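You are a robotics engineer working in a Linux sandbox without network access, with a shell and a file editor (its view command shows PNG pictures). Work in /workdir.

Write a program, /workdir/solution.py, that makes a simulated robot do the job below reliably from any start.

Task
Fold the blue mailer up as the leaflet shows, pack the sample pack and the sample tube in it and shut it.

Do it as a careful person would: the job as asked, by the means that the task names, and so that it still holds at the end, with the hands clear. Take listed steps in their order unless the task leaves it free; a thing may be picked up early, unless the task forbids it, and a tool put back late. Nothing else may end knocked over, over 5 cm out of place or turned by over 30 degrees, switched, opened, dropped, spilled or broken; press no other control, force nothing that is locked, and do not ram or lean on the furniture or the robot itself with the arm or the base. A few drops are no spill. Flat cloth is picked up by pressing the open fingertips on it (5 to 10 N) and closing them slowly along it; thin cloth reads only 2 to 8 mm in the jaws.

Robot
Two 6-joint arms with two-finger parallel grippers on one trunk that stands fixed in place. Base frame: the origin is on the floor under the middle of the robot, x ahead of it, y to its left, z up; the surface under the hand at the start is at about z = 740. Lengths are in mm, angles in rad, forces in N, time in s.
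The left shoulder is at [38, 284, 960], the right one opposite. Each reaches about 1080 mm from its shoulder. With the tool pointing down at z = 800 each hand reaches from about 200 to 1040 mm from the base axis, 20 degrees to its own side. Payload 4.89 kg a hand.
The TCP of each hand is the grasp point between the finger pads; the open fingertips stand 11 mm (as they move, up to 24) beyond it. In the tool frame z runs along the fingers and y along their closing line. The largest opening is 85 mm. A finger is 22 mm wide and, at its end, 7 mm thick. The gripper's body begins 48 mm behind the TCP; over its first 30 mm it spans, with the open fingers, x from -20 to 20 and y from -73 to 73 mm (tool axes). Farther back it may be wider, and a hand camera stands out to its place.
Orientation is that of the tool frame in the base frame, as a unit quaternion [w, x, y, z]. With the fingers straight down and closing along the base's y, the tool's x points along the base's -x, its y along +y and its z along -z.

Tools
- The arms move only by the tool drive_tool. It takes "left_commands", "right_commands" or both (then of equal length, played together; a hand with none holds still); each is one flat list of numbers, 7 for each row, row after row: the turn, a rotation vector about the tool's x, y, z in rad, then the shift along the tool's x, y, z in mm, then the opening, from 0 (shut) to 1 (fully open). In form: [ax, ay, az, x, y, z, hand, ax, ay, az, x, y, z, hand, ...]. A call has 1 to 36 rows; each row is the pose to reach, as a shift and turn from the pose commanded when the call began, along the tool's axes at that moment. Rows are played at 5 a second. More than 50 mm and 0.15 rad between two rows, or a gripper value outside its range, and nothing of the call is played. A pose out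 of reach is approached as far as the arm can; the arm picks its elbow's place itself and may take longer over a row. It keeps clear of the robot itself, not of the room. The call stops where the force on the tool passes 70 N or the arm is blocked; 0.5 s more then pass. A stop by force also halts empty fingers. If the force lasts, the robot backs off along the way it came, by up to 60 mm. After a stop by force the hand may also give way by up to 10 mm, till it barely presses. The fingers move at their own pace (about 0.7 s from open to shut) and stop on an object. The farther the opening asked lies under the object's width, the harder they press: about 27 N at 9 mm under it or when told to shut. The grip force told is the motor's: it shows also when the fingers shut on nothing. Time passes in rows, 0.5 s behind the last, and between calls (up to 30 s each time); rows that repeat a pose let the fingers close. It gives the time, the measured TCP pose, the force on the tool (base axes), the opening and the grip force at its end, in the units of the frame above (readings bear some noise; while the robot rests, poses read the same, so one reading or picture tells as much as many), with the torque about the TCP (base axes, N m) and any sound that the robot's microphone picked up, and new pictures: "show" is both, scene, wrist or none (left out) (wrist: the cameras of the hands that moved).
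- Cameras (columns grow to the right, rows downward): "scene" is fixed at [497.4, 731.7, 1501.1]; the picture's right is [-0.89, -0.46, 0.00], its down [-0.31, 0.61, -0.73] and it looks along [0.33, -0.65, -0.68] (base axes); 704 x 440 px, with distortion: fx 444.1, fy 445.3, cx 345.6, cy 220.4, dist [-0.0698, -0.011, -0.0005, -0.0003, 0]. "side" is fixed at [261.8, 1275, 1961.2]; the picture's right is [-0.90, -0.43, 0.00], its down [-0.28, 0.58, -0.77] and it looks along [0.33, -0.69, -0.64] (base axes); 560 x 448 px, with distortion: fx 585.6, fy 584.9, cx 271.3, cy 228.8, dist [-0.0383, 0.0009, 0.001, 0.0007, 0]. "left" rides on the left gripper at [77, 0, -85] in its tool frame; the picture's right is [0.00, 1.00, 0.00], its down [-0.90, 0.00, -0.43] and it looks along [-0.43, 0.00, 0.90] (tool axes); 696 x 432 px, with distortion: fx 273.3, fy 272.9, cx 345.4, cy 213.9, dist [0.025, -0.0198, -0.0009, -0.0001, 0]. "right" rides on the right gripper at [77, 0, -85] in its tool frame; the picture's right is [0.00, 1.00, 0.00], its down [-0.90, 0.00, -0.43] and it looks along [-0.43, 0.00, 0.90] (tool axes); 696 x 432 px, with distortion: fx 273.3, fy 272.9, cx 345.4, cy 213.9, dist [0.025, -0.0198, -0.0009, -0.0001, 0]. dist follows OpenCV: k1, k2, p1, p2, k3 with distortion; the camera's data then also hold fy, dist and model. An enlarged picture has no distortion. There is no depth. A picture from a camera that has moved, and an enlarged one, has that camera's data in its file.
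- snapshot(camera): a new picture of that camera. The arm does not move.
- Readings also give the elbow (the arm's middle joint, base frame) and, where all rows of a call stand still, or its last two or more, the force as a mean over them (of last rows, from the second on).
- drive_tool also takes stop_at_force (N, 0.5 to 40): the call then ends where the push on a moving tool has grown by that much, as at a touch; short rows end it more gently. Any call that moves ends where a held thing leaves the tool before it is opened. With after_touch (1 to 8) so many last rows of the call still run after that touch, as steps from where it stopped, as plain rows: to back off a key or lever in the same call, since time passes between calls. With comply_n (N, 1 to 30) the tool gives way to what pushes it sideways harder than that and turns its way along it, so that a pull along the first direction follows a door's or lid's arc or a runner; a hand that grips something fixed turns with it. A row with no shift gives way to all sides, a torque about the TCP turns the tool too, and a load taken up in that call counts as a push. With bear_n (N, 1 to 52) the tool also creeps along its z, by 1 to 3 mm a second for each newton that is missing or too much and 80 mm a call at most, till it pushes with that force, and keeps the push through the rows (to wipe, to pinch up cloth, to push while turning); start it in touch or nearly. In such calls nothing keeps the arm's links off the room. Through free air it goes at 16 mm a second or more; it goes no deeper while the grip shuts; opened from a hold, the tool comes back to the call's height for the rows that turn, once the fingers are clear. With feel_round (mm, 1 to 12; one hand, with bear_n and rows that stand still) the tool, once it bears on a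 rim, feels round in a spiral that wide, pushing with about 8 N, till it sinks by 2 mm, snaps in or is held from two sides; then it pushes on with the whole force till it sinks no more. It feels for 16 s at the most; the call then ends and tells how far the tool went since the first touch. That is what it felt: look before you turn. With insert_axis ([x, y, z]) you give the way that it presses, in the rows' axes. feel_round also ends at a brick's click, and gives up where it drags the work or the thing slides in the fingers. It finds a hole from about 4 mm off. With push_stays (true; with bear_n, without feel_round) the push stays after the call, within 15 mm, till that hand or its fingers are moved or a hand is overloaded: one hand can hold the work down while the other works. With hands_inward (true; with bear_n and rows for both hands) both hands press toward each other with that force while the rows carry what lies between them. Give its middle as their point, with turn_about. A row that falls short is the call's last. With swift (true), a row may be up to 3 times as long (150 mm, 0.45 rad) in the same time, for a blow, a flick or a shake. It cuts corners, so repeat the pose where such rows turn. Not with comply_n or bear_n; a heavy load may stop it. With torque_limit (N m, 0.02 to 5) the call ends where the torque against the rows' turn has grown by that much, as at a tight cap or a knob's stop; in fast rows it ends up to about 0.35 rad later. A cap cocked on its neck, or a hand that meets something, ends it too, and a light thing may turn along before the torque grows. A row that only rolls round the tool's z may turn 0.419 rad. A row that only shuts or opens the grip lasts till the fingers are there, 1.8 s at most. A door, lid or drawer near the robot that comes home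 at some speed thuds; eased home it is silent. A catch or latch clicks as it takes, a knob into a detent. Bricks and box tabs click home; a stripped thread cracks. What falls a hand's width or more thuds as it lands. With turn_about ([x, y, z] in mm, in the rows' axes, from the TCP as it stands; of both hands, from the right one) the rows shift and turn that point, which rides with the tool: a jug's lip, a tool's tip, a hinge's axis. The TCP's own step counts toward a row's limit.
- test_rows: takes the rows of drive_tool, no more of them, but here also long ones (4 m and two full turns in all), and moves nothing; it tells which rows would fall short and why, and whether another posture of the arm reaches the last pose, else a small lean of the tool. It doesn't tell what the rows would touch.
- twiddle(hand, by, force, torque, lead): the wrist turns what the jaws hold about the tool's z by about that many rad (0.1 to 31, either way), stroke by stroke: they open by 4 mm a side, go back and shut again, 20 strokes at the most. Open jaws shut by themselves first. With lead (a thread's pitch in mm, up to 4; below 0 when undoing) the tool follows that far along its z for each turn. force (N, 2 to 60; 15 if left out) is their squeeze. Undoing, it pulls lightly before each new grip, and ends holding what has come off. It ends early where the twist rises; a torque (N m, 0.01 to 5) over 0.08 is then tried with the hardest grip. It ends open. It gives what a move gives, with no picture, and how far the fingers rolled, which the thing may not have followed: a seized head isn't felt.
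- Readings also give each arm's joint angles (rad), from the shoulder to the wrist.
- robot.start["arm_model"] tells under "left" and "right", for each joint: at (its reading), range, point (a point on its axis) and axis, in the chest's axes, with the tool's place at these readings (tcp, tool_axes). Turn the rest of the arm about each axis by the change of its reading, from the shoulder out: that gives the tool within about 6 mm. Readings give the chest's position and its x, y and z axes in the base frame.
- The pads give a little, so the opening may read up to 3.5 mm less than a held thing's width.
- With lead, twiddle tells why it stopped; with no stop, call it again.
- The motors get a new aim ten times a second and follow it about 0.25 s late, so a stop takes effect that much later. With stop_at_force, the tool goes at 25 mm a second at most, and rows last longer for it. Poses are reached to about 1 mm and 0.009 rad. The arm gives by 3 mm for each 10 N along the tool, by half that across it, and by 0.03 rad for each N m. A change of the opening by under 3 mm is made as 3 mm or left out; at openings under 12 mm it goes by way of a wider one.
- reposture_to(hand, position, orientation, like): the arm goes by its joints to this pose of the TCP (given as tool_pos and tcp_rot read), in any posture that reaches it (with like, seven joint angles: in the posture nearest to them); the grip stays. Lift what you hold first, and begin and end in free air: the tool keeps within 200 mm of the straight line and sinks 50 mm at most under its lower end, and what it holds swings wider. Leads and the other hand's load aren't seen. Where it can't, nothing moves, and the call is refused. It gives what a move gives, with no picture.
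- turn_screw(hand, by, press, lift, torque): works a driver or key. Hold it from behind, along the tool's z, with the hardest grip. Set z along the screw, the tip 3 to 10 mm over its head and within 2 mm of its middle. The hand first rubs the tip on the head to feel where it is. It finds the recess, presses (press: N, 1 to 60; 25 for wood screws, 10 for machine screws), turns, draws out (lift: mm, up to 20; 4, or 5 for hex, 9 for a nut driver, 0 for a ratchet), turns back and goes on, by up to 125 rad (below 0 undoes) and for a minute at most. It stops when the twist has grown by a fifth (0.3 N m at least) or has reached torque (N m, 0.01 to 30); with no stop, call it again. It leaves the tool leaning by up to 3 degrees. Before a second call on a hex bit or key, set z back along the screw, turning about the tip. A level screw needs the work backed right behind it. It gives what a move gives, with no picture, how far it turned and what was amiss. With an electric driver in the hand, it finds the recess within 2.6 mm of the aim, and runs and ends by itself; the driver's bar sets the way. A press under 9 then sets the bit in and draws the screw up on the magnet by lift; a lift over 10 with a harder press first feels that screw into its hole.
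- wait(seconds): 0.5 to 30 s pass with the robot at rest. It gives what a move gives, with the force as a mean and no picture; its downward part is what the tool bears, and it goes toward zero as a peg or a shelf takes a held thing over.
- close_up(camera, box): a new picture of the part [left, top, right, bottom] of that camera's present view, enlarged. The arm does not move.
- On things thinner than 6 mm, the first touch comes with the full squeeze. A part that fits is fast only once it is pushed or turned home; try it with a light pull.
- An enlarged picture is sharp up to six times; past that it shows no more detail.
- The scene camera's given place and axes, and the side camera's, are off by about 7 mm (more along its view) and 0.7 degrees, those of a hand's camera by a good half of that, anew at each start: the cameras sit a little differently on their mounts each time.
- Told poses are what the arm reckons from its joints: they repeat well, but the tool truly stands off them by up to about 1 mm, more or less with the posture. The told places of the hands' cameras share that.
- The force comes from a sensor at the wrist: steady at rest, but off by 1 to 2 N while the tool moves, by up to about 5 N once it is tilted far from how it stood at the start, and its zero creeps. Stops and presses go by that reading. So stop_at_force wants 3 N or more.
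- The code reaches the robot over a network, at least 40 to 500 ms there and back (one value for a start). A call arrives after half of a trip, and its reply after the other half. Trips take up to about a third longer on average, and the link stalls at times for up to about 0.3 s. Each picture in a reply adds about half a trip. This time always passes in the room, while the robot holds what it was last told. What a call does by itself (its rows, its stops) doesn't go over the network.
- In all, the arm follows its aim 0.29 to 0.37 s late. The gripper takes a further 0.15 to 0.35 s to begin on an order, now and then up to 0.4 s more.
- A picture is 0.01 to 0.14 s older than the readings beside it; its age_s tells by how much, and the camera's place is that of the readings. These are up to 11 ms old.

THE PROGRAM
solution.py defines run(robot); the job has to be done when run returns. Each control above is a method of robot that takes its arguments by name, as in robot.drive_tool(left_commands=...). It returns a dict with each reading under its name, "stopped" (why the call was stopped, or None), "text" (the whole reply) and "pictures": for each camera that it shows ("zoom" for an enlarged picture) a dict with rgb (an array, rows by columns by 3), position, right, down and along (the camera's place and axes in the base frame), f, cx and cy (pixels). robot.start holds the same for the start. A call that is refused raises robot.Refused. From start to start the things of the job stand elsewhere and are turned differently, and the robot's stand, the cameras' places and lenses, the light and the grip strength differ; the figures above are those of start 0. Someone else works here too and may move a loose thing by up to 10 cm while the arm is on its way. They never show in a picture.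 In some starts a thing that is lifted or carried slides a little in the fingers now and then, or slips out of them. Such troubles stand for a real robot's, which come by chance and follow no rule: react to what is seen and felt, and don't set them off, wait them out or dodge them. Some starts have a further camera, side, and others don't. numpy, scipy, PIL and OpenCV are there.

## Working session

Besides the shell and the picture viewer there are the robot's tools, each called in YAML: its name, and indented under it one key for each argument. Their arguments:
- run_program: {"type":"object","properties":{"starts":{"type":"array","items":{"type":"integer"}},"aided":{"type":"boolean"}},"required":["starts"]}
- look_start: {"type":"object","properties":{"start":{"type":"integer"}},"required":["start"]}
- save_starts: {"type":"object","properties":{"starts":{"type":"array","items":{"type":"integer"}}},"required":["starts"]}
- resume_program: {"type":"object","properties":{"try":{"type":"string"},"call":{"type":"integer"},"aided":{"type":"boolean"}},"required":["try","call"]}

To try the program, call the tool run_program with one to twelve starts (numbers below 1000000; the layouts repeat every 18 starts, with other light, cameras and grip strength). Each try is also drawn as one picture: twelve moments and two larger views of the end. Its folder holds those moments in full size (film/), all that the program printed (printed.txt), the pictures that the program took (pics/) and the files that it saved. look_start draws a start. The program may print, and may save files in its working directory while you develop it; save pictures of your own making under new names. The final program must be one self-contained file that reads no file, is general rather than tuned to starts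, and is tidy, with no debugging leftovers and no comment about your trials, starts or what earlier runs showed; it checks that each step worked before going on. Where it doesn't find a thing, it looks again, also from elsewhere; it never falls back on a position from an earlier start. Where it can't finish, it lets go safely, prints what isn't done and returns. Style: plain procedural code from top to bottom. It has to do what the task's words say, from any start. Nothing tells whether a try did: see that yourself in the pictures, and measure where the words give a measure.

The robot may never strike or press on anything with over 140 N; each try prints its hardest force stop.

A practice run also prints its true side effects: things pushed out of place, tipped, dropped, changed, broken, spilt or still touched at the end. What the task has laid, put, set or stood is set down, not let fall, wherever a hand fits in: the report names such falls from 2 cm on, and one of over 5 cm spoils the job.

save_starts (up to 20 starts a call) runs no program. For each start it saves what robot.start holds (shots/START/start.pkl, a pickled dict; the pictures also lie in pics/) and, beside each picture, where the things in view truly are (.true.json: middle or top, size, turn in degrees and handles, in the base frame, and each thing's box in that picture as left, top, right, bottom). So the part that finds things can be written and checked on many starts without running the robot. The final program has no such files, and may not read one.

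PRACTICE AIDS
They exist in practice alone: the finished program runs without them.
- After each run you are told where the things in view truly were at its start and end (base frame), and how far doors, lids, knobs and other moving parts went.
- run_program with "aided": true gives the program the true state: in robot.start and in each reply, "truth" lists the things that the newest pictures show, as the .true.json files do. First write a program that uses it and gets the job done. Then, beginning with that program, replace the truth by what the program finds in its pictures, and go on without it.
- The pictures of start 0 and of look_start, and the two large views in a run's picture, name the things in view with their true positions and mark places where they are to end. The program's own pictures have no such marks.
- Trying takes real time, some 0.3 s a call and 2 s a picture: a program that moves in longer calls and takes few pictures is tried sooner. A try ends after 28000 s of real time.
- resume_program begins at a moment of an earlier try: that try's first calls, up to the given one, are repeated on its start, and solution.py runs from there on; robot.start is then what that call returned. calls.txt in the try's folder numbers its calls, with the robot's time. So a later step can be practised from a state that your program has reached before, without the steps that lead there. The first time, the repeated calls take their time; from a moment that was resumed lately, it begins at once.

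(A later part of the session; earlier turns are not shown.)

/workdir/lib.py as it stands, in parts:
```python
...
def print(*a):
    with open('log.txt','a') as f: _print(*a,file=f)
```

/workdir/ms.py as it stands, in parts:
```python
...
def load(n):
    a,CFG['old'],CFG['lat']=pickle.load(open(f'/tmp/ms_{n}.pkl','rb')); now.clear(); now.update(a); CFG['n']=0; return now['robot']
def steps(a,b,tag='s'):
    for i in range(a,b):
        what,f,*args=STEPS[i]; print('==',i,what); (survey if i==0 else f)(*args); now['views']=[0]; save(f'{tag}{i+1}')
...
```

```bash
cd /workdir; cat src/p5_steps.py
```

```text
# ---------------------------------------------------------------- laying the mailer out

def lies_at(place, depth):
    """Whether the mailer lies squarely before the robot, with the middle of its base this far behind the table's edge."""
    sideways = abs(wrap(place[2] + 90)) * (4 if depth == OVERHANGING else 1.5)
    return abs(place[0] - now['edge'] - depth) + sideways < 8 and abs(place[1]) < 20


def cage_poses(pair, place, gap, height, ways=(1, 1)):
    return {s: tips_at((*(corner + gap * np.sign(corner)), height), DOWN, (way, 0, 0), place=place)
            for s, corner, way in zip(SIDES, np.array(pair), ways)}


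def plan_slide(place):
    """The notches for the left and the right hand, and the places that the blank passes in one go."""
    def reach(pair, place):
        return min(spare_reach(s, pose) for s, pose in cage_poses(pair, place, 0, 60).items())

    wanted = wrap(-90 - place[2])
    options = []
    for pair in CORNER_PAIRS + [pair[::-1] for pair in CORNER_PAIRS]:
        line = wrap(place[2] + 90 + np.degrees(np.arctan2(pair[1][1] - pair[0][1], pair[1][0] - pair[0][0])))
        swing = np.clip(wanted, -47 - line, 47 - line)
        if abs(line) < 52:
            cost = abs(wanted - swing) + 0.3 * max(abs(line), abs(line + swing)) + 9 * max(0, 5 - reach(pair, place))
            options.append((cost, pair, swing))
    _, pair, swing = min(options)
    start, goal = to_base(BLANK_MIDDLE, place)[:2], vec(now['edge'] + FOLDING + BLANK_MIDDLE[1], 0)
    path = [(*middle, place[2]) for middle in np.linspace(start, goal, int(np.linalg.norm(goal - start) / 15) + 2)]
    path += [(*goal, yaw) for yaw in place[2] + np.linspace(0, swing, int(abs(swing) / 3.5) + 2)]
    places = []
    for x, y, yaw in path[1:]:
        places.append(vec(*to_base(np.negative(BLANK_MIDDLE), (x, y, yaw))[:2], wrap(yaw)))
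        while reach(pair, places[-1]) < 5 and places[-1][0] > now['edge']:
            places[-1][0] -= 3
    return pair, places


def lay_out_blank():
    """Slides and turns the flat blank, caged between two fingertips, till its front wall overhangs the table's edge."""
    for _ in range(5):
        if lies_at(now['place'], FOLDING):
            return
        start = now['place']
        pair, places = plan_slide(start)
        midway = start[2] + wrap(places[-1][2] - start[2]) / 2
        ways = [1 if vec(*cos_sin(midway)) @ (-1, -0.3 * s) > 0 else -1 for s in SIDES]

        def through(*stages):
            poses = [cage_poses(pair, *stage, ways) for stage in stages]
            return {s: [within_reach(s, pose[s]) if pose[s][0][2] > TABLE + 90 else pose[s] for pose in poses] for s in SIDES}

        move(through((start, 10, 150), (start, 10, 40), (start, 10, 14)), show='wrist')
        seen, total = support(hand_views(), start, now['folds'], reach=14)
        if seen > 0.7 * total:
            move(through((start, 10, 0.4), (start, 0, 0.4)), step=6)
            move(through(*[(place, 0, 0.4) for place in places]), step=20)
            move(through((places[-1], 6, 2), (places[-1], 8, 40)), step=20)
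            now['place'] = places[-1]
        look()
    raise Failed('the blank does not come to lie at the edge of the table')


def slide_box(depth):
    """Takes the box by its front wall, draws that upright and slides the box to this depth behind the table's edge."""
    def grip(wall, radius, opening, place=None):
        rise = vec(0, *vec(*cos_sin(wall)) * (-1, 1))
        return tips_at(vec(30, -61.4, 1.5) + radius * rise, -rise, (1, 0, 0), opening, place=place)

    goal = vec(now['edge'] + depth, 0, -90)
    wall = np.clip(now['folds']['front wall'] + 2, 70, 88)
    move({1: [grip(wall, 150, 36), grip(wall, 42, 36)], -1: [parked(-1)]})
    move({1: [grip(wall, 42, 0)] * 2})
    if not 1.5 < reading(1, 'opening') < 7:
        raise Failed('the front wall is not in the fingers')
    move({1: [grip(88, 42, 0), grip(88, 42, 0, goal)]}, step=25)
    set_opening(1, 30)
    move({1: [grip(88, 130, 30, goal)]})
    now['place'] = goal
    look({'front wall': 85})


def bring_box_to(depth):
    for _ in range(3):
        if lies_at(now['place'], depth):
            return
        slide_box(depth)
    raise Failed('the box does not come to lie where it should')


def parked(s):
    return tips_at((s * 300, -40, 200), (-s * 0.3, 0, -1), FRONT, 85)


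# ---------------------------------------------------------------- folding

def require(crease, lowest, highest=120):
    if not lowest <= now['folds'][crease] <= highest:
        raise Failed(f"the {crease} stays at {now['folds'][crease]:.0f} degrees")


def behind_front(angle, radius, hinge, u, z):
    """Shut fingers against the underside of what lies in front of a crease at v = hinge and is raised by an angle."""
    cos, sin = cos_sin(angle)
    facing = vec(0, sin, cos)
    point = vec(u, hinge - radius * cos, 1.5 + radius * sin) - 1.5 * facing
    return tips_at(point, z, DOWN, facing=facing, back=np.interp(angle, (15, 35), (6, 0)))


def crease_back_wall():
    """Holds the back wall down and lifts all that lies before it, so that the lid then stands off the table."""
    def lever(angle):
        return behind_front(angle, 174, 61.4, -25, (0.25, 0.87, -0.42))

    if now['folds']['back wall'] > 19:
        return
    if now['folds']['back wall'] < 4:
        lay_out_blank()
    hold_down(1, on_card(-20, 98, 50, (-0.1, -0.1, -1), (1, 1, 0)), [shifted(lever(0), 0, -45, 110), shifted(lever(0), 0, -45, -12)])
    move({-1: [shifted(lever(0), dz=-10), *map(lever, range(0, 71, 10))]}, step=30)
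    move({-1: [*map(lever, range(60, -1, -15)), shifted(lever(0), 0, -5, -10), shifted(lever(0), 0, -50, -10)]})
    move({1: [shifted(now['pose'][1], dz=20)]}, step=5)
    move({1: [shifted(now['pose'][1], 0, -30, 110)]}, step=20)
    look({'back wall': 26})
    require('back wall', 19)


def behind_back(angle, radius, u, z, back=0):
    """Shut left fingers against the outside of the back wall, the lid or the tuck flap, raised by an angle."""
    cos, sin = cos_sin(angle)
    rise, facing = vec(0, cos, sin), vec(0, -sin, cos)
    return tips_at(vec(u, 61.4, 1.5) + radius * rise - 1.5 * facing, z, -rise, facing=facing, back=back)


def under_tuck(angle):
    return behind_back(angle, 202, -87.5, (0.8, np.interp(angle, (25, 90), (0.3, 0)), -0.58), back=16)


def fold_back_wall():
    """Raises the back wall by the far end of the lid, then presses the wall itself well past upright."""
    start = np.clip(now['folds']['back wall'] - 11, 12, 64)
    beside = shifted(under_tuck(start), -75, -20, 10)
    hold_down(1, on_card(0, -28, 70, (0, 0.76, -0.65)), [shifted(beside, -30, -40, 130), beside])
    steep = (0.4, -0.25, -0.88)
    over = [behind_back(*stage, steep) for stage in ((120, 200, -68), (126, 125, -56), (135, 54, -45))]
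    move({-1: [*map(under_tuck, np.linspace(start, 110, 10)), *over]}, step=30)
    move({-1: [behind_back(angle, 54, -45, steep) for angle in (144, 153)]}, step=8)
    wait(8)
    move({-1: [behind_back(144, 54, -45, steep), *over[::-1], *map(under_tuck, (110, 95, 80, 70)), shifted(under_tuck(70), -80)]}, step=30)
    move({1: [shifted(now['pose'][1], 0, -40, 80)]})
    look({'back wall': 84})
    require('back wall', 77, 95)


def fold_front_wall():
    """Lifts the front wall from under its overhanging edge and presses it well past upright."""
    def push(angle):
        return behind_front(angle, 51, -61.4, -30, (0.4, 0.87, -np.interp(angle, (20, 120), (0.42, 0.9))))

    start = np.clip(now['folds']['front wall'] - 15, 0, 60)
    hold_down(1, on_card(15, 12, 70), [shifted(push(start), -20, -60, 110), shifted(push(start), 0, -45, -12)])
    move({-1: [shifted(push(start), 0, -start / 6, -10), *map(push, np.linspace(start, 156, 12))]}, step=20)
    wait(8)
    move({-1: [*map(push, (135, 115, 95, 75, 62)), shifted(push(62), 0, -30, 20)]})
    look({'front wall': 85})
    require('front wall', 77, 95)


def fold_ears(s):
    """Sweeps the two ears of one side round, low down, till they lie almost flat against their walls."""
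    def push(end, angle):
        (cos_wall, sin_wall), (cos, sin) = cos_sin(82), cos_sin(angle)
        rise, inward, outward = vec(0, end * cos_wall, sin_wall), vec(0, -end * sin_wall, cos_wall), vec(s, 0, 0)
        facing = cos * inward - sin * outward
        point = vec(s * 100, end * 61.4, 1.5) + 17 * rise + 43 * (cos * outward + sin * inward) - 1.5 * facing
        cos_turn, sin_turn = cos_sin(np.interp(angle, (0, 70, 165), (-8, 0, 38)))
        return tips_at(point, (-s * cos_turn, end * sin_turn, -np.interp(angle, (70, 165), (1.1, 1.5))), DOWN, facing=facing)

    ears = {-1: f'{HAND[s]} front ear', 1: f'{HAND[s]} back ear'}
    ends = [end for end in ears if now['folds'][ears[end]] < EAR_UP]
    for end in ends:
        start = np.clip(now['folds'][ears[end]] - 20, 0, 40)
        behind = shifted(push(end, start), dv=end * 28 * (1 - start / 60))
        if end == ends[0]:
            hold_down(-s, on_card(-s * 15, -4, 36, (s * 0.25, 0, -1), (-s, 0, 0)), [shifted(behind, s * 50, 0, 130)])
        move({s: [shifted(behind, s * 50, 0, 30), behind, *(push(end, angle) for angle in np.linspace(start, 163, 9))]}, step=25)
        wait(4)
        move({s: [*(push(end, angle) for angle in (140, 115, 90, 70)), shifted(push(end, 70), s * 60, 0, 30)]})
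    look({ears[-1]: 76, ears[1]: 90})
    for ear in ears.values():
        require(ear, EAR_UP)


def fork(s, u, v, z, slope, opening):
    """Jaws that point inward and down by a slope, one above the other, with the outer fingertip at (u, v, z)."""
    cos, sin = cos_sin(slope)
    return tips_at(vec(s * u, v, z) + vec(-s * sin, 0, cos) * opening / 2, (-s * cos, 0, -sin), FRONT, opening)


def fork_behind_side(s, angle, radius, v, slope, opening):
    cos, sin = cos_sin(angle)
    return fork(s, 103.2 + radius * cos + 2 * sin, v, 1.5 + radius * sin - 2 * cos, slope, opening)


def crease_side(s):
    """Bends the two creases of a side that would else stay straight: at the foot and at the top of the outer wall."""
    def pinch(wall, top, opening=0, depth=1.8):
        cos, sin = cos_sin(wall + top)
        u, z = vec(103.2, 1.5) + 63.2 * vec(*cos_sin(wall)) + depth * vec(cos, sin)
        return tips_at((s * u, 0, z), (-s * cos, 0, -sin), FRONT, opening)

    outer, top = f'{HAND[s]} outer wall', f'{HAND[s]} wall top'
    bring_box_to(OVERHANGING)
    wall = max(36, now['folds'][outer])
    holder = on_card(-s * 40, 4, 24)
    if now['folds'][outer] < 20:
        hold_down(-s, holder, [fork(s, 260, -48, 130, 45, 36), fork(s, 260, -48, 50, 36, 36), fork(s, 260, -48, -2, 36, 36)])
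        lift = [fork_behind_side(s, angle, 112, v, 36, 36) for angle, v in ((5, -48), (15, -42), (25, -15), (36, 0))]
        move({s: [fork(s, 245, -48, -12, 36, 36), fork(s, 220, -48, -12, 36, 36), *lift]}, step=15)
    else:
        hold_down(-s, holder, [pinch(wall, now['folds'][top], 40, 120), pinch(wall, now['folds'][top], 40, 45)])
    move({s: [pinch(wall, 0, 13, 45)] * 2})
    move({s: [pinch(wall, 0, 13)]}, step=15)
    move({s: [pinch(wall, 0)] * 2})
    if not 1.5 < reading(s, 'opening') < 7:
        raise Failed(f'the {HAND[s]} inner wall is not in the fingers')
    move({s: [pinch(angle, 0) for angle in (50, 65, 78, 89)]})
    move({-s: [shifted((*holder[:2], 34), dz=15), shifted(holder, dz=110), parked(-s)]})
    move({s: [pinch(*angles) for angles in ((75, 25), (62, 50), (52, 75), (42, 98))]})
    wait(5)
    move({s: [pinch(44, 75), pinch(46, 58)]})
    set_opening(s, 30)
    move({s: [pinch(46, 58, 30, 100)]})
    look({outer: 42, top: 54})
    require(outer, 28, 60)
    require(top, 38, 75)


def right_back_wall():
    """Tips the back wall forward again after the work on the ears has pushed it back."""
    beside = shifted(under_tuck(64), -90)
    hold_down(1, on_card(45, -4, 24), [shifted(beside, -30, -90, 50), beside])
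    move({-1: [*map(under_tuck, (64, 76, 91, 80)), shifted(under_tuck(80), -90)]}, step=30)
    look({'back wall': 84})


def close_side(s):
    """Raises the outer wall, rolls the inner wall over the ears and presses it home till its two tabs click."""
    def jaws(z, slope, opening):
        return fork(s, 104.7, -4, z, slope, opening)

    outer, top, inner = (f'{HAND[s]} {part}' for part in ('outer wall', 'wall top', 'inner wall'))
    bring_box_to(FOLDING)
    if now['folds']['front wall'] < 81:
        slide_box(FOLDING)
    if now['folds']['back wall'] < 81:
        right_back_wall()
    now['clicks'] = 0
    holder = on_card(-s * 45, -4, 24)
    if now['folds'][outer] < 80:
        hold_down(-s, holder, [fork(s, 225, -4, 150, 60, 85), fork(s, 225, -4, 40, 34, 85), fork(s, 170, -4, 22, 34, 85)])
        move({s: [fork_behind_side(s, angle, 54, -4, 34, 85) for angle in (35, 45, 55, 70, 82, 90)]}, step=12)
        for stage in ((54, 34, 52), (53, 50, 43), (52, 66, 37)):
            move({s: [jaws(*stage)] * 2})
        move({s: [jaws(46, 80, 32), jaws(36, 90, 28)]}, step=8)
    else:
        hold_down(-s, holder, [jaws(140, 90, 50), jaws(80, 90, 50)])
    for squeeze, depth in ((9.3, 56), (8.2, 54), (9.8, 52), (7, 52)):
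        move({s: [jaws(24, 90, 29), jaws(13, 90, 30)]}, step=8)
        for opening in (24, 18, 14, squeeze):
            move({s: [jaws(13, 90, opening)] * 2})
        wait(2)
        move({s: [tips_at((s * 99.8, -4, 13), opening=24)] * 2})
        move({s: [tips_at((s * 99.8, -4, 85), opening=24)]})
        move({s: [tips_at((s * 97, -4, 85))] * 2 + [tips_at((s * 97, -4, 70))]})
        move({s: [tips_at((s * 97, -4, depth))]}, step=4)
        move({s: [tips_at((s * 99.8, -4, 90)), *[jaws(90, 90, 36)] * 2]})
        if now['clicks'] >= 2:
            break
    clicks = now['clicks']
    look({outer: 90, top: 90, inner: 90})
    require(outer, 84, 96)
    if clicks < 2:
        raise Failed(f'the tabs of the {inner} do not click home')
    for name in (outer, top, inner, f'{HAND[s]} front ear', f'{HAND[s]} back ear'):
        now['folds'][name], now['play'][name] = 90, 0


def fold_wing(s):
    """Pushes a wing of the lid round, then takes lid and wing between the jaws and squeezes the wing flat."""
    slant = (-s * 0.8, 0, -0.6)

    def push(angle):
        cos, sin = cos_sin(angle)
        facing = vec(-s * sin, -cos, 0)
        return tips_at(vec(s * 92, lid, 118) + 37 * vec(s * cos, -sin, 0) - 1.5 * facing, slant, DOWN, facing=facing)

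    def astride(u, opening, gap):
        return tips_at((s * (u + 6.6), lid + 1.5 + gap - opening / 2, 118), slant, DOWN, opening)

    wing, lid = f'{HAND[s]} wing', 61.4
    bring_box_to(FOLDING)
    start = np.clip(now['folds'][wing] - 15, 0, 60)
    behind = shifted(push(start), dv=18 * (1 - start / 60))
    hold_down(-s, on_card(-s * 10, -22, 24, (s * 0.1, 0, -1)), [shifted(behind, s * 90, -50, 50), shifted(behind, s * 60, 0, 30)])
    move({s: [behind, *map(push, np.linspace(start, 72, 6))]}, step=20)
    move({s: [astride(102, 42, 7)] * 2})
    move({s: [astride(88, 42, 7), astride(70, 38, 5), astride(54, 32, 3)]}, step=15)
    move({s: [astride(54, 24, 1), astride(54, 9.5, 0), astride(54, 9.5, 0)]})
    wait(3)
    move({s: [astride(*stage) for stage in ((54, 26, 2), (58, 36, 4), (80, 44, 6), (110, 44, 6), (170, 44, 6))]}, step=25)
    look({wing: 100})
    require(wing, 92)


def on_rim(s):
    return tips_at((s * 108, -8, 64.2), (-s * 0.42, 0, -0.907), (s, 0, 0), 40)


def along_lid(angle):
    """The way that the lid, or a flap on it, leads when it is tipped forward from upright by an angle."""
    cos, sin = cos_sin(angle)
    return vec(0, -sin, cos)


def fold_tuck():
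    """Takes the tuck flap by its edge and bends it to a right angle, no more: its spring is what keeps the lid shut."""
    def pinch(lid, tuck, opening=0, radius=22):
        point = vec(25, 61.4, 64.5) + 119.6 * along_lid(lid) + radius * along_lid(lid + tuck)
        return tips_at(point, -0.9 * along_lid(lid + tuck) - (0.42, 0, 0), (1, 0, 0), opening)

    bring_box_to(FOLDING)
    lid, tuck = now['folds']['lid'] + now['folds']['back wall'] - 90, now['folds']['tuck']
    hold_down(-1, on_rim(-1), [shifted(pinch(lid, tuck, 30, 110), 90, -90), pinch(lid, tuck, 30, 110), pinch(lid, tuck, 30, 80)])
    move({1: [pinch(lid, tuck, 30)]})
    move({1: [pinch(lid, tuck)] * 2})
    if not 1.5 < reading(1, 'opening') < 7:
        raise Failed('the tuck flap is not in the fingers')
    move({1: [pinch(-2, angle) for angle in np.linspace(tuck, 96, 6)]})
    move({1: [pinch(-1, 75), pinch(-1, 52)]})
    set_opening(1, 30)
    move({1: [pinch(-1, 52, 30, 90)]})
    look({'tuck': 47})
    require('tuck', 35, 70)


def shut_lid():
    """With one finger on the lid and one on the tuck flap, tips the lid over and steers the flap in behind the front wall."""
    def astride(lid, tuck, opening, slope):
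        outside, closing = along_lid(lid + tuck - 90), along_lid(slope - 90)
        point = hinge + 119.6 * along_lid(lid) + 34 * along_lid(lid + tuck) + outside * (1.5 + 6.5 * max(0, closing @ outside))
        return tips_at(point + closing * opening / 2, -along_lid(slope), (1, 0, 0), opening)

    def on_lid(lid, opening):
        point = hinge + 88 * along_lid(lid) + 1.5 * along_lid(lid - 90) - along_lid(31 - 90) * opening / 2
        return tips_at(point, -along_lid(31), (1, 0, 0), opening)

    hinge = vec(-10, 61.4, 64.5)
    bring_box_to(FOLDING)
    stages = np.array([(0, 45, 48, 0), (2, 55, 48, 0), (5, 70, 48, 0), (10, 85, 48, 0), (20, 95, 48, 0), (35, 104, 46, 5),
                       (48, 112, 43, 14), (57, 116, 42, 22), (63, 116, 42, 28), (68, 112, 43, 31)], float)
    lid = np.clip(now['folds']['lid'] - 4, 0, 56)
    first = astride(lid, now['folds']['tuck'], 52, np.interp(lid, stages[:, 0], stages[:, 3]))
    hold_down(-1, on_rim(-1), [shifted(first, 90, -90, 70), shifted(first, dz=60), shifted(first, dz=8)])
    for stage in stages[stages[:, 0] > lid]:
        move({1: [astride(*stage)]}, step=10)
    move({1: [on_lid(*stage) for stage in ((69, 50), (71, 62), (76, 66), (83, 66), (90, 66), (93, 66))]}, step=8)
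    wait(8)
    move({1: [shifted(on_lid(90, 66), 0, -15, 100)]})
    now['folds']['tuck'] = 90
    look({'lid': 90, 'tuck': 90})
    require('lid', 84)


# ---------------------------------------------------------------- the job

STEPS = [('find the mailer', survey),
         ('clear the tube out of the way', clear_the_way, TUBE),
         ('clear the pack out of the way', clear_the_way, PACK),
         ('lay the blank out', lay_out_blank),
         ('crease the back wall', crease_back_wall),
         ('fold the back wall up', fold_back_wall),
         ('fold the front wall up', fold_front_wall),
         ('fold the left ears in', fold_ears, -1),
         ('fold the right ears in', fold_ears, 1),
         ('crease the left side', crease_side, -1),
         ('crease the right side', crease_side, 1),
         ('close the left side', close_side, -1),
         ('close the right side', close_side, 1),
         ('fold the left wing', fold_wing, -1),
         ('fold the right wing', fold_wing, 1),
         ('pack the tube', pack, TUBE),
         ('pack the pack', pack, PACK),
         ('fold the tuck flap', fold_tuck),
         ('shut the lid', shut_lid)]


def recover():
    """After a step went wrong: sets down what is held, gets the hands clear and sees how things stand."""
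    for action in (let_go, back_off, look):
        try:
            action()
        except (Failed, now['robot'].Refused) as trouble:
            print(f'while getting clear: {trouble}')


def let_go():
    if now['held'] is not None:
        set_down(now['held'])


def run(robot):
    now.clear()
    now.update(robot=robot, reply=robot.start, clicks=0, held=None, unsure={}, place=vec(760, 0, -90), views=[],
               folds=dict.fromkeys(CREASES, 0.0), play=dict.fromkeys(CREASES, 0), mount={s: np.zeros(6) for s in SIDES},
               pose={s: (None, None, 85) for s in SIDES})
    adopt_measured_poses()
    for number, (what, step, *arguments) in enumerate(STEPS):
        for _ in range(4):
            try:
                step(*arguments)
                break
            except (Failed, robot.Refused) as trouble:
                print(f'{what}: {trouble}')
                recover()
        else:
            print('Not done: ' + ', '.join(left[0] for left in STEPS[number:]) + '.')
            return
    print('The mailer is folded, packed and shut.')
```

```bash
cd /workdir; cat ms.py m1.py; sed -n 1,400p mysim.py | head -330
```

```text
"""Runs the final program's steps in my own MuJoCo model, with vision replaced by the model's state."""
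import numpy as np, pickle, glob, sys, mysim
src=''.join(open(f).read() for f in sorted(glob.glob('/workdir/src/p*.py')))
G={}; exec(compile(src,'sol','exec'),G); now=G['now']; globals().update({k:v for k,v in G.items() if k[0]!='_'})
SH={n:(''.join(w[0] for w in n.split()) if ' ' in n else n) for n in CREASES}; SH.update({'tuck':'tf','left wing':'llw','right wing':'rlw'})
VIEW=dict(az=215,el=25); CFG=dict(verbose=False,old={},snap=None,n=0)
def st(): return now['reply']['state']
def log(tag):
    s=st(); r=now['robot']; ch={k:v for k,v in s['ang'].items() if abs(v-CFG['old'].get(k,0))>1.5}; CFG['old'].update(ch)
    print(f"{now['reply']['time_s']} {tag}: {np.round(s['c'][:2]).astype(int).tolist()} {s['yaw']:.0f}",' '.join(f'{k}={v:.0f}' for k,v in ch.items()),'|',r.notes())
def measure(views,expected):
    s=st(); now['place']=vec(*s['c'][:2],s['yaw']); now['folds']={n:s['ang'][SH[n]] for n in CREASES}; log('look'); return True
def find_item(views,name,centre,span,lifted=0):
    p,y,t=st()['items'][name[7:]]; return vec(p[0],p[1],y)
def in_box(name): return bool((abs(to_mailer(st()['items'][name[7:]][0])[:2])<(90,55)).all())
_note=G['note']
def note(r):
    _note(r); CFG['n']+=1
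    if len(r['state']['latched'])>CFG.get('lat',0): CFG['lat']=len(r['state']['latched']); now['clicks']+=2
    if CFG['verbose']:
        f=sys._getframe(2); log(f'  {CFG["n"]} {f.f_code.co_name}:{f.f_lineno}')
    if CFG['snap'] and CFG['n'] in CFG['snap']: now['robot'].snap(str(CFG['n']),**VIEW)
def survey():
    for x,y in ((600,200),): move({s:[lifted(s,300),from_above(x,-s*y)] for s in SIDES})
    measure([],{}); place=now['place']; now['place']=vec(*to_base(BLANK_MIDDLE,place)[:2],-90)
    for u,v,z in ((240,-170,330),(290,30,340)): move({s:[within_reach(s,viewpoint((s*u,v,z),(0,0,0)))] for s in SIDES})
    now['edge']=now['robot'].args[2]; measure([],{})
G.update(measure=measure,find_item=find_item,in_box=in_box,note=note,hand_views=lambda:[],support=lambda *a,**k:(1,1),read=lambda v,l,p:np.full((1,21),200),project=lambda v,p:p)
def new(**kw):
    r=mysim.Robot(**kw); now.clear(); CFG.update(old={},lat=0,n=0)
    now.update(robot=r,reply=r.start,clicks=0,held=None,unsure={},place=vec(760,0,-90),views=[0],folds=dict.fromkeys(CREASES,0.),play=dict.fromkeys(CREASES,0),pose={s:(None,None,85) for s in SIDES},edge=r.args[2])
    adopt_measured_poses(); return r
def save(n): pickle.dump((now,CFG['old'],CFG['lat']),open(f'/tmp/ms_{n}.pkl','wb'))
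def load(n):
    a,CFG['old'],CFG['lat']=pickle.load(open(f'/tmp/ms_{n}.pkl','rb')); now.clear(); now.update(a); CFG['n']=0; return now['robot']
def steps(a,b,tag='s'):
    for i in range(a,b):
        what,f,*args=STEPS[i]; print('==',i,what); (survey if i==0 else f)(*args); now['views']=[0]; save(f'{tag}{i+1}')
LAY={0:((823,76),140,631,(708,411,123),(944,-314,65)),4:((820,30),32,582,(808,428,-172),(747,-313,-56)),12:((758,-5),-115,632,(780,306,178),(969,-342,23)),
 15:((710,154),-101,579,(914,525,30),(782,-155,119)),16:((704,94),-87,581,(906,374,177),(719,-324,-150)),9:((726,102),-64,581,(744,337,90),(740,-263,1)),
 14:((769,3),-131,585,(897,361,41),(747,-311,110)),8:((746,-67),-55,580,(794,280,130),(814,-353,-37)),17:((713,-33),-95,580,(739,266,-25),(945,-298,-164)),2:((760,2),-63,635,(717,403,158),(766,-338,-49))}
def layout(k):
    c,y,e,p,t=LAY[k]; return new(c=c,yaw=y,edge=e,items=(('pack',p[:2],p[2],(85,52,19)),('tube',t[:2],t[2],(136,26,17))))
from ms import *
r=layout(12); steps(0,5); CFG['verbose']=True; CFG['n']=0; steps(5,7)
"""My own rough model of the cell (prototyping only)."""
import numpy as np, mujoco, cv2, pickle
from scipy.spatial import ConvexHull
from scipy.spatial.transform import Rotation as Rot
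import kin
def rect(u0,u1,v0,v1): return [(u0,v0),(u1,v0),(u1,v1),(u0,v1)]
def mir(P,a,b): return [(a*u,b*v) for u,v in P]
EAR=[(100,65),(154,65.2),(158,68),(158,106),(135,120),(100,122)]
WING=[(92,127.3),(102,128.3),(112,133),(127,149),(146,180),(146,217),(93,237),(92,237)]
TUCK=[(-87.5,244),(87.5,244),(87.5,281),(84.8,291),(77.5,298.3),(67.5,301),(-67.5,301),(-77.5,298.3),(-84.8,291),(-87.5,281)]
PAN=[('base',None,(0,0),None,rect(-102,102,-60.4,60.4),0),('fw','base',(0,-61.4),(0,-1),rect(-100.5,100.5,-124.4,-61.4),200),
     ('bw','base',(0,61.4),(0,1),rect(-100.5,100.5,61.4,124.4),200),('lid','bw',(0,124.4),(0,1),rect(-92,92,124.4,244),184),('tf','lid',(0,244),(0,1),TUCK,175)]
for n,s in (('l',-1),('r',1)):
    PAN+=[(n+'fe','fw',(100*s,-90),(s,0),mir(EAR,s,-1),58),(n+'be','bw',(100*s,90),(s,0),mir(EAR,s,1),58),(n+'lw','lid',(92*s,180),(s,0),mir(WING,s,1),111),
          (n+'ow','base',(103.2*s,0),(s,0),mir(rect(103.2,166.4,-62,62),s,1),123),(n+'wt',n+'ow',(166.4*s,0),(s,0),mir(rect(166.4,173,-58,58),s,1),128),
          (n+'iw',n+'wt',(173*s,0),(s,0),mir([(173,-58),(234,-55),(234,55),(173,58)],s,1),116)]
NAMES=[p[0] for p in PAN[1:]]
f=lambda v:' '.join(f'{x/1000:.6f}' for x in v)
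def box(n,lo,hi,extra=''):
    lo,hi=np.array(lo,float),np.array(hi,float); return f'<geom name="{n}" type="box" pos="{f((lo+hi)/2)}" size="{f(abs(hi-lo)/2)}" {extra}/>'
def xml(c,yaw,edge,items):
    ass=[]
    def body(p,org):
        n,_,pv,d,P,L=p; pv=np.array(pv,float); P=np.array(P,float)-pv
        if len(P)==4 and n[1:]!='iw': g=box(n,[*P.min(0),-1.5],[*P.max(0),1.5],'class="card"')
        else:
            ass.append(f'<mesh name="{n}" vertex="{" ".join(f([*q,z]) for q in P for z in (-1.5,1.5))}"/>'); g=f'<geom name="{n}" type="mesh" mesh="{n}" class="card"/>'
        if n=='base':
            g=box(n,[-93.7,-60.4,-1.5],[93.7,60.4,1.5],'class="card"')
            for k in (-1,1):
                g+=box(f'base{k}o',[98.3*k,-60.4,-1.5],[102*k,60.4,1.5],'class="card"')+''.join(box(f'base{k}{i}',[93.7*k,a,-1.5],[98.3*k,b,1.5],'class="card"') for i,(a,b) in enumerate(((-60.4,-45),(-19,19),(45,60.4))))
        if n[1:]=='iw':
            k=np.sign(pv[0]); g+=''.join(box(f'{n[0]}tab{i}',[58*k,a,-1.5],[64.7*k,a+22,1.5],'class="card"') for i,a in enumerate((-43,21)))
        kids=''.join(body(q,pv) for q in PAN if q[1]==n)
        if d is None: return f'<body name="base" pos="{f([*c,741.5])}" euler="0 0 {yaw}"><freejoint name="base"/>{g}{kids}</body>'
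        hi=150 if n[1:] in('wt','iw') else 178
        return f'<body name="{n}" pos="{f([*(pv-org),0])}"><joint name="{n}" axis="{d[1]} {-d[0]} 0" range="-34 {hi}" damping="{L*2.5e-5}" armature="4e-6" frictionloss="0.0105" solimpfriction="0.999 0.9999 0.001" solreflimit="0.003 1" solimplimit="0.98 0.999 0.01"/>{g}{kids}</body>'
    mailer=body(PAN[0],0); hands=''; eq=''; act=''
    for h in 'LR':
        fg=''
        for s,k in ((1,'a'),(-1,'b')):
            fg+=f'''<body name="{h}{k}" gravcomp="1"><inertial pos="0 0 0" mass="0.1" diaginertia="1e-4 1e-4 1e-4"/><joint name="{h}{k}" type="slide" axis="0 {s} 0" range="0 0.0427" damping="100" armature="1"/>
              <joint name="{h}{k}z" type="slide" axis="0 0 1" damping="10" armature="1"/>{box(h+k+'pad',[-11,0,-13],[11,6.5*s,24.2],'class="grip" friction="0.8"')}
              {box(h+k+'back',[-11,6.5*s,-15],[11,12.5*s,17.5],'class="grip"')}<geom name="{h}{k}foll" type="mesh" mesh="{h}{k}f" class="grip"/></body>'''
            eq+=f'<joint joint1="{h}{k}z" joint2="{h}{k}" polycoef="0 0.099 -9.55 0 0" solref="0.003 1" solimp="0.99 0.999 0.001"/>'
            ass.append(f'<mesh name="{h}{k}f" vertex="{" ".join(f([x,y*s,z]) for x in (-13.5,13.5) for y,z in ((3,-14),(12.5,-14),(30,-22),(32,-27),(30,-33),(3,-26)))}"/>')
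            ass.append(f'<mesh name="{h}{k}c" vertex="{" ".join(f([x,y*s,z]) for x in (-7,7) for y,z in ((25,-30),(33,-28),(66,-63),(66,-74),(30,-88)))}"/>')
            fg+=f'<geom name="{h}{k}coup" type="mesh" mesh="{h}{k}c" class="grip"/>'+box(h+k+'link',[-19.5,8*s,-80],[19.5,22*s,-32],'class="grip"')
        eq+=f'<joint joint1="{h}a" joint2="{h}b" solref="0.003 1" solimp="0.99 0.999 0.001"/>'
        act+=f'<position name="{h}" joint="{h}a" kp="12000" forcerange="-54 54"/>'
        hands+=f'''<body name="{h}" pos="0.5 {0.3 if h=='L' else -0.3} 1.2" gravcomp="1"><freejoint name="{h}"/><inertial pos="0 0 0" mass="1.5" diaginertia="0.015 0.015 0.015"/>{fg}
          {box(h+'palm',[-20,-42,-95],[20,42,-65],'class="grip"')}{box(h+'cam',[63,-21,-122],[100,21,-82],'class="grip"')}{box(h+'brk',[30,-15,-128],[70,15,-112],'class="grip"')}{box(h+'box',[-55,-20,-128],[-32,20,-78],'class="grip"')}
          <geom name="{h}body" type="cylinder" size="0.039 0.095" pos="0 0 -0.19" class="grip"/></body>'''
    it=''.join(f'<body name="{n}" pos="{f([*p,740+s[2]/2])}" euler="0 0 {y}"><freejoint name="{n}"/>{box(n,-np.array(s)/2,np.array(s)/2,"density=\"400\" conaffinity=\"7\"")}</body>' for n,p,y,s in items)
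    return f'''<mujoco><option timestep="0.001" integrator="implicitfast" cone="elliptic" impratio="10"><flag multiccd="enable"/></option>
    <default><geom friction="0.5" solref="0.003 1" solimp="0.98 0.999 0.0005"/><default class="card"><geom density="160" contype="1" conaffinity="7" friction="0.32"/></default>
    <default class="grip"><geom contype="2" conaffinity="0" mass="0"/></default></default><asset>{''.join(ass)}</asset>
    <worldbody>{box('table',[edge,-700,710],[1300,700,740],'conaffinity="7"')}{mailer}{hands}{it}</worldbody><equality>{eq}</equality><actuator>{act}</actuator></mujoco>'''
class Refused(Exception): pass
def segdist(a,b,c,d):
    t=np.linspace(0,1,12)[:,None]; P=a+(b-a)*t; e=d-c; s=np.clip((P-c)@e/(e@e),0,1)[:,None]; return np.linalg.norm(P-c-s*e,axis=1).min()
class Robot:
    Refused=Refused
    def __init__(s,c=(704,94),yaw=-87,edge=586,items=(('pack',(906,374),177,(85,52,19)),('tube',(719,-324),-150,(136,26,17))),keep=.47,creep=.58,My=1.1,angles=None):
        s.args=(c,yaw,edge,items); s.build(); m,d=s.m,s.d
        s.keep,s.creep=keep,creep; s.My=np.array([p[5] for p in PAN[1:]])*My/1000; s.rest=np.zeros(len(NAMES)); s.peak=s.rest.copy(); s.top=s.rest.copy()
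        for n,a in (angles or {}).items():
            i=NAMES.index(n); s.rest[i]=s.top[i]=d.qpos[s.qa[i]]=np.radians(a); s.peak[i]=np.radians(a)/.6
        R=np.diag([-1.,1,-1]); s.cmd={'left':(np.array([519,211,1010.]),R,85.),'right':(np.array([673,-283,1070.]),R,85.)}; s.latched={}; s.F={}; s.seen={}; s.warn={}; s.film=[]
        for h in s.cmd:
            a=m.joint(h[0].upper()).qposadr[0]; d.qpos[a:a+3]=s.cmd[h][0]/1000; d.qpos[a+3:a+7]=[0,0,1,0]
        mujoco.mj_forward(m,d); s.play({h:[s.cmd[h]] for h in s.cmd},.6); s.start=s.reply()
    def build(s):
        s.m=m=mujoco.MjModel.from_xml_string(xml(*s.args)); s.d=mujoco.MjData(m); s.jid=[m.joint(n).id for n in NAMES]; s.qa=m.jnt_qposadr[s.jid]
    def __getstate__(s):
        st={k:v for k,v in s.__dict__.items() if k not in('m','d','film')}; st['q']=(s.d.qpos.copy(),s.d.time,s.d.ctrl.copy()); return st
    def __setstate__(s,st):
        s.__dict__.update(st); s.film=[]; s.build(); s.d.qpos[:],s.d.time,s.d.ctrl[:]=st['q']; s.crease(0); mujoco.mj_forward(s.m,s.d)
    def crease(s,dt):
        q=s.d.qpos[s.qa]; y=np.radians(6); s.peak=np.maximum(s.peak,q); sb=np.maximum(y,y+(1-s.keep)*(s.peak-y))
        up=np.maximum(s.rest,np.minimum(q-y,s.keep*(q-y)+np.maximum(0,s.rest-s.keep*(s.peak-y))*0)); up+=np.maximum(0,s.creep*q-up)*(q-up>y)*dt/4
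        s.top=np.where(up>s.rest,up,s.top); s.rest=up
        k=s.My/sb; r=s.rest.copy(); a=dict(zip(NAMES,np.degrees(q)))
        for n in 'lr':
            if abs(a[n+'ow']-90)<5 and a[n+'ow']+a[n+'wt']+a[n+'iw']>266 and a[n+'wt']>80: s.latched[n]=1
            if n in s.latched:
                for p in('ow','wt','iw'): i=NAMES.index(n+p); k[i]=1.5; r[i]=np.pi/2
        s.m.jnt_stiffness[s.jid]=k; s.m.qpos_spring[s.qa]=r
    def play(s,rows,T,stop=None):
        m,d=s.m,s.d; n=len(next(iter(rows.values()))); F0={h:s.F.get(h,np.zeros(3)).copy() for h in rows}; e=np.zeros(3); qt=np.zeros(4)
        for i in range(n):
            seg=[]; Ti=T
            for h,a in s.cmd.items():
                b=rows[h][i] if h in rows else a; H=h[0].upper(); j=m.joint(H); mujoco.mju_mat2Quat(qt,np.ascontiguousarray(a[1]).ravel())
                seg.append((h,a[0]/1000,(b[0]-a[0])/1000,qt.copy(),Rot.from_matrix(a[1].T@b[1]).as_rotvec(),b[2]/2000,j.qposadr[0],j.dofadr[0],m.actuator(H).id)); s.cmd[h]=b
                if stop: Ti=max(Ti,np.linalg.norm(b[0]-a[0])/25)
                if abs(b[2]-a[2])>3 and np.linalg.norm(b[0]-a[0])<.01: Ti=max(Ti,.3+abs(b[2]-a[2])/120)
            N=int(round(Ti/.004))
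            for k in range(N):
                fr=(k+1)/N
                for h,p0,dp,q0,rv,w,qa,da,ai in seg:
                    qt[:]=q0; mujoco.mju_quatIntegrate(qt,rv,fr); mujoco.mju_subQuat(e,qt,d.qpos[qa+3:qa+7]); F=3000*(p0+dp*fr-d.qpos[qa:qa+3]); s.F[h]=-F
                    d.qfrc_applied[da:da+3]=F+130*(dp/Ti-d.qvel[da:da+3]); d.qfrc_applied[da+3:da+6]=33*e+1.3*(rv/Ti-d.qvel[da+3:da+6])
                    d.ctrl[ai]+=min(.00024,max(-.00024,w-d.ctrl[ai]))
                if k%3==0: s.crease(.012)
                mujoco.mj_step(m,d,4)
                if k%10==9:
                    s.contacts()
                    for h,p0,dp,*_ in seg:
                        if h in rows and (np.linalg.norm(s.F[h])>70 or stop and np.linalg.norm(s.F[h]-F0[h])>stop+2):
                            for h2,p0,dp,*_ in seg: s.cmd[h2]=((p0+dp*fr)*1000,)+s.cmd[h2][1:]
                            return 'force '+h
            s.arms()
    def contacts(s):
        m,d=s.m,s.d; w=np.zeros(6); tot={}
        for i in range(d.ncon):
            g=d.contact.geom[i]; k=tuple(sorted((m.geom(g[0]).name,m.geom(g[1]).name)))
            if 'table' in k and k[0][0] not in 'LR': continue
            mujoco.mj_contactForce(m,d,i,w); tot[k]=tot.get(k,0)+w[0]
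        for k,v in tot.items():
            if v>.15: s.seen[k]=max(s.seen.get(k,0),v)
    def arms(s):
        C={}
        def W(k,v): s.warn[k]=min(s.warn.get(k,1e9),round(v,2))
        for h,(p,R,w) in s.cmd.items():
            k=kin.ik(h,p,R,getattr(s,'flip',{}).get(h,1))
            if k is None: W(h+' noik',0); continue
            if k['slack']<12: W(h+' reach',k['slack'])
            q=k['q']; q[3]=(q[3]+.8)%(2*np.pi)-.8
            for i,(lo,hi) in enumerate(((-2.967,2.967),(-1.658,1.955),(-1,2.8),(-1.152,4.765),(.25,2.9),(-3.,3.))):
                if not lo<(abs(q[i]) if i==4 else q[i])<hi: W(f'{h} q{i+1}',q[i])
            C[h]=kin.capsules(k,p)+[(p+R@[60,0,-105],p+R@[82,0,-100],28),(p+R@[0,-45,-62],p+R@[0,45,-62],20),(p-R[:,2]*60,p+R[:,2]*10,14)]
            for a,b,r in C[h][:6]:
                for e in(a,b):
                    if e[0]+r>s.args[2] and e[2]-r<750: W(h+' table',e[2]-r-740)
                    if np.hypot(e[0],e[1])-r<190 and e[2]<1100: W(h+' trunk',np.hypot(e[0],e[1])-r)
        s.caps=C
        if len(C)==2:
            dm=min((segdist(a,b,c,e)-r-t,i,j) for i,(a,b,r) in enumerate(C['left']) for j,(c,e,t) in enumerate(C['right']))
            if dm[0]<25: W(f'arm-arm{dm[1]}{dm[2]}',dm[0])
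    def pose(s,n):
        b=s.d.body(n); R=b.xmat.reshape(3,3); return b.xpos*1000,np.degrees(np.arctan2(R[1,0],R[0,0])),np.degrees(np.arccos(min(1,R[2,2])))
    def reply(s,stopped=None):
        r=dict(time_s=round(s.d.time,1),stopped=stopped,text='',pictures={})
        for h in s.cmd:
            b=s.d.body(h[0].upper()); w=2000*s.d.joint(h[0].upper()+'a').qpos[0]
            r.update({h+'_tool_pos':np.round(b.xpos*1000,1).tolist(),h+'_tcp_rot':b.xquat.tolist(),h+'_wrist_force':np.round(s.F[h],1).tolist(),h+'_opening':round(w,1),h+'_grasp_force':round(abs(s.d.actuator(h[0].upper()).force[0])/2,1),h+'_moment':[0,0,0]})
        p,y,t=s.pose('base'); r['state']=dict(c=p,yaw=y,tilt=t,ang=dict(zip(NAMES,np.degrees(s.d.qpos[s.qa]))),items={n[0]:s.pose(n[0]) for n in s.args[3]},latched=list(s.latched)); return r
    def drive_tool(s,left_commands=None,right_commands=None,stop_at_force=None,show=None,**kw):
        rows={}
        for h,c in (('left',left_commands),('right',right_commands)):
            if c is None: continue
            c=np.reshape(c,(-1,7)); p,R,_=s.cmd[h]; rows[h]=[(p+R@r[3:6],R@Rot.from_rotvec(r[:3]).as_matrix(),85*r[6]) for r in c]
            for a,b in zip([s.cmd[h]]+rows[h],rows[h]):
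                if len(c)>36 or np.linalg.norm(a[0]-b[0])>50.01 or Rot.from_matrix(a[1].T@b[1]).magnitude()>.1501: raise Refused('row')
        st=s.play(rows,.2,stop_at_force); s.play({h:[s.cmd[h]] for h in rows},.5); return s.reply(st)
    def reposture_to(s,hand,position,orientation,like=None):
        q=orientation; b=(np.array(position,float),Rot.from_quat([q[1],q[2],q[3],q[0]]).as_matrix(),s.cmd[hand][2]); s.flip=getattr(s,'flip',{}); s.flip[hand]=1 if like[5]>0 else -1
        s.play({hand:[b]},3); s.play({hand:[b]},.5); return s.reply()
    def wait(s,seconds): s.play({h:[s.cmd[h]] for h in s.cmd},seconds); return s.reply()
    def notes(s):
        t=' '.join(f'{a}-{b}:{v:.0f}' if v>1.5 else f'{a}-{b}:{v:.1f}' for (a,b),v in sorted(s.seen.items())); w=s.warn; s.seen={}; s.warn={}
        return t+(f' WARN{ {k:float(v) for k,v in w.items()} }' if w else '')
    def solids(s):
        m,d=s.m,s.d; out=[]
            z=m.geom_size[g]; n=m.geom(g).name
            if m.geom_type[g]==6: V=np.array([[a,b,c] for a in(-1,1) for b in(-1,1) for c in(-1,1)])*z
            elif m.geom_type[g]==7: i=m.geom_dataid[g]; V=m.mesh_vert[m.mesh_vertadr[i]:][:m.mesh_vertnum[i]]
            else: V=np.array([[z[0]*np.cos(a),z[0]*np.sin(a),c*z[1]] for a in np.arange(10)*.628 for c in(-1,1)])
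            col=(205,205,205) if n=='table' else (90,170,90) if n[0]=='L' else (90,90,200) if n[0]=='R' else (60,200,230) if n in('pack','tube') else (230,190,90) if n[1:] in('fe','be','lw') else (200,130,60)
            out.append(((V@d.geom_xmat[g].reshape(3,3).T+d.geom_xpos[g])*1000,col))
        for h,C in getattr(s,'caps',{}).items():
            for a,b,r in C[2:5]:
                o=np.array([[x,y,z] for x in(-1,0,1) for y in(-1,0,1) for z in(-1,0,1) if x or y or z],float); o*=r/np.linalg.norm(o,axis=1)[:,None]; out.append((np.vstack([a+o,b+o]),(150,190,150) if h=='left' else (150,150,200)))
        return out
    def snap(s,tag='',az=210,el=30,half=230,at=None,size=(400,330)):
        W,H=size; a,e=np.radians([az,el]); v=np.array([np.cos(a)*np.cos(e),np.sin(a)*np.cos(e),np.sin(e)]); rt=np.array([-np.sin(a),np.cos(a),0]); A=np.array([rt,np.cross(rt,v),v]); k=W/2/half
        c=s.pose('base')[0]+(np.array([20,0,70]) if at is None else at); Z=np.full((H,W),-1e9); I=np.full((H,W,3),255,np.uint8); ID=np.zeros((H,W)); yy,xx=np.mgrid[:H,:W]
        for n,(V,col) in enumerate(s.solids()):
            P=(V-c)@A.T*k+[W/2,H/2,0]; hull=ConvexHull(P)
            for t,q in zip(hull.simplices,hull.equations):
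                if q[2]<1e-3: continue
                M=np.zeros((H,W),np.uint8); cv2.fillConvexPoly(M,np.round(P[t,:2]*16).astype(np.int32),1,8,4); i=np.nonzero(M)
                z=np.minimum(-(q[0]*i[1]+q[1]*i[0]+q[3])/q[2],P[t,2].max()); ok=z>Z[i]; i=(i[0][ok],i[1][ok]); Z[i]=z[ok]; I[i]=np.array(col)*(.55+.45*abs(q[:3]@[.3,-.5,.81])); ID[i]=n+1+round(q[:3]@[.1,.2,.3],2)
        I[:-1,:-1][(abs(np.diff(ID,axis=0))[:,:-1]>.6)|(abs(np.diff(ID,axis=1))[:-1]>.6)]=30
        cv2.putText(I,tag,(4,14),0,.45,(0,0,0),1); s.film.append(I)
    def sheet(s,path='/tmp/f.png',cols=3):
        F=s.film+[s.film[0]*0]*(-len(s.film)%cols); cv2.imwrite(path,np.vstack([np.hstack(F[i:i+cols]) for i in range(0,len(F),cols)]))
if __name__=='__main__':
    import time; r=Robot(angles=dict(fw=80,bw=80,lfe=90,liw=45,lwt=45)); t=time.time(); r.wait(2); print(time.time()-t,r.reply(),r.notes()); r.snap('a',half=400); r.snap('b',az=180,el=80,half=400); r.sheet()
```

```bash
cd /workdir; sed -i 's/hold_down(1, on_card(15, 12, 70), /hold_down(1, on_card(15, 16, 70), /' src/p5_steps.py; cat > m1.py <<'E'
from ms import *
import time
r=load('s6'); t=time.time(); steps(6,19); print(time.time()-t)
E
ls /tmp/ms_* ; timeout 560 python m1.py 2>&1 | cut -c1-900
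```

```text
/tmp/ms_s1.pkl
/tmp/ms_s2.pkl
/tmp/ms_s3.pkl
/tmp/ms_s4.pkl
/tmp/ms_s5.pkl
/tmp/ms_s6.pkl
/tmp/ms_s7.pkl
== 6 fold the front wall up
84.3 look: [720, 0] -92 fw=81 bw=77 | Laback-fw:6 Lapad-fw:32 Rapad-base:13 Rbpad-base:17 base-1o-lfe:116 base1o-rfe:116 lfe-low:17 rfe-row:18 WARN{'arm-arm76': -0.14}
== 7 fold the left ears in
113.2 look: [720, 0] -92 bw=75 lfe=75 lbe=96 | Laback-lfe:2 Lapad-lbe:2 Lapad-lfe:2 Lbback-lbe:2 Lbfoll-lfe:0.7 Lbpad-lbe:2 Lbpad-lfe:3 Rapad-base:12 Rbcoup-lid:0.5 Rbpad-base:12
== 8 fold the right ears in
142.1 look: [720, 0] -92 lfe=85 lbe=87 rfe=75 rbe=96 | Lacoup-lid:0.6 Lapad-base:12 Lbpad-base:12 Raback-rbe:2 Rafoll-rfe:0.7 Rapad-rbe:2 Rapad-rfe:3 Rbback-rfe:2 Rbpad-rbe:2 Rbpad-rfe:2 lfe-low:0.5
== 9 crease the left side
151.7 look: [652, 0] -90 bw=77 rfe=81 rbe=91 | Rapad-fw:9 Rbpad-fw:10
180.3 look: [652, 0] -90 low=45 lwt=52 rfe=86 rbe=86 | Lapad-liw:12 Lapad-ltab0:3 Lapad-lwt:10 Lbfoll-lfe:0.6 Lbpad-liw:7 Lbpad-low:29 Lbpad-lwt:18 Rapad-base:12 Rbpad-base:12 lbe-low:0.2 lfe-low:0.2 WARN{'arm-arm77': 17.71}
== 10 crease the right side
209.0 look: [651, 0] -90 low=43 row=45 rwt=52 | Lapad-base:12 Lbpad-base:12 Rafoll-rfe:0.9 Rapad-riw:6 Rapad-row:29 Rapad-rwt:18 Rbpad-riw:12 Rbpad-rtab0:3 Rbpad-rwt:10 rbe-row:0.2 rfe-row:0.2 WARN{'arm-arm77': 17.71}
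== 11 close the left side
218.5 look: [712, 0] -90  | Rapad-fw:10 Rbpad-fw:9
228.7 look: [712, 0] -90 bw=80 | Lbback-tf:0.3 Rapad-base:12 Rbpad-base:12 lbe-low:0.5
Traceback (most recent call last):
  File "/workdir/m1.py", line 3, in <module>
    r=load('s6'); t=time.time(); steps(6,19); print(time.time()-t)
                                 ~~~~~^^^^^^
  File "/workdir/ms.py", line 38, in steps
    what,f,*args=STEPS[i]; print('==',i,what); (survey if i==0 else f)(*args); now['views']=[0]; save(f'{tag}{i+1}')
                                               ~~~~~~~~~~~~~~~~~~~~~~~^^^^^^^
  File "sol", line 1032, in close_side
  File "sol", line 500, in move
Failed: the arm was stopped: force left
```

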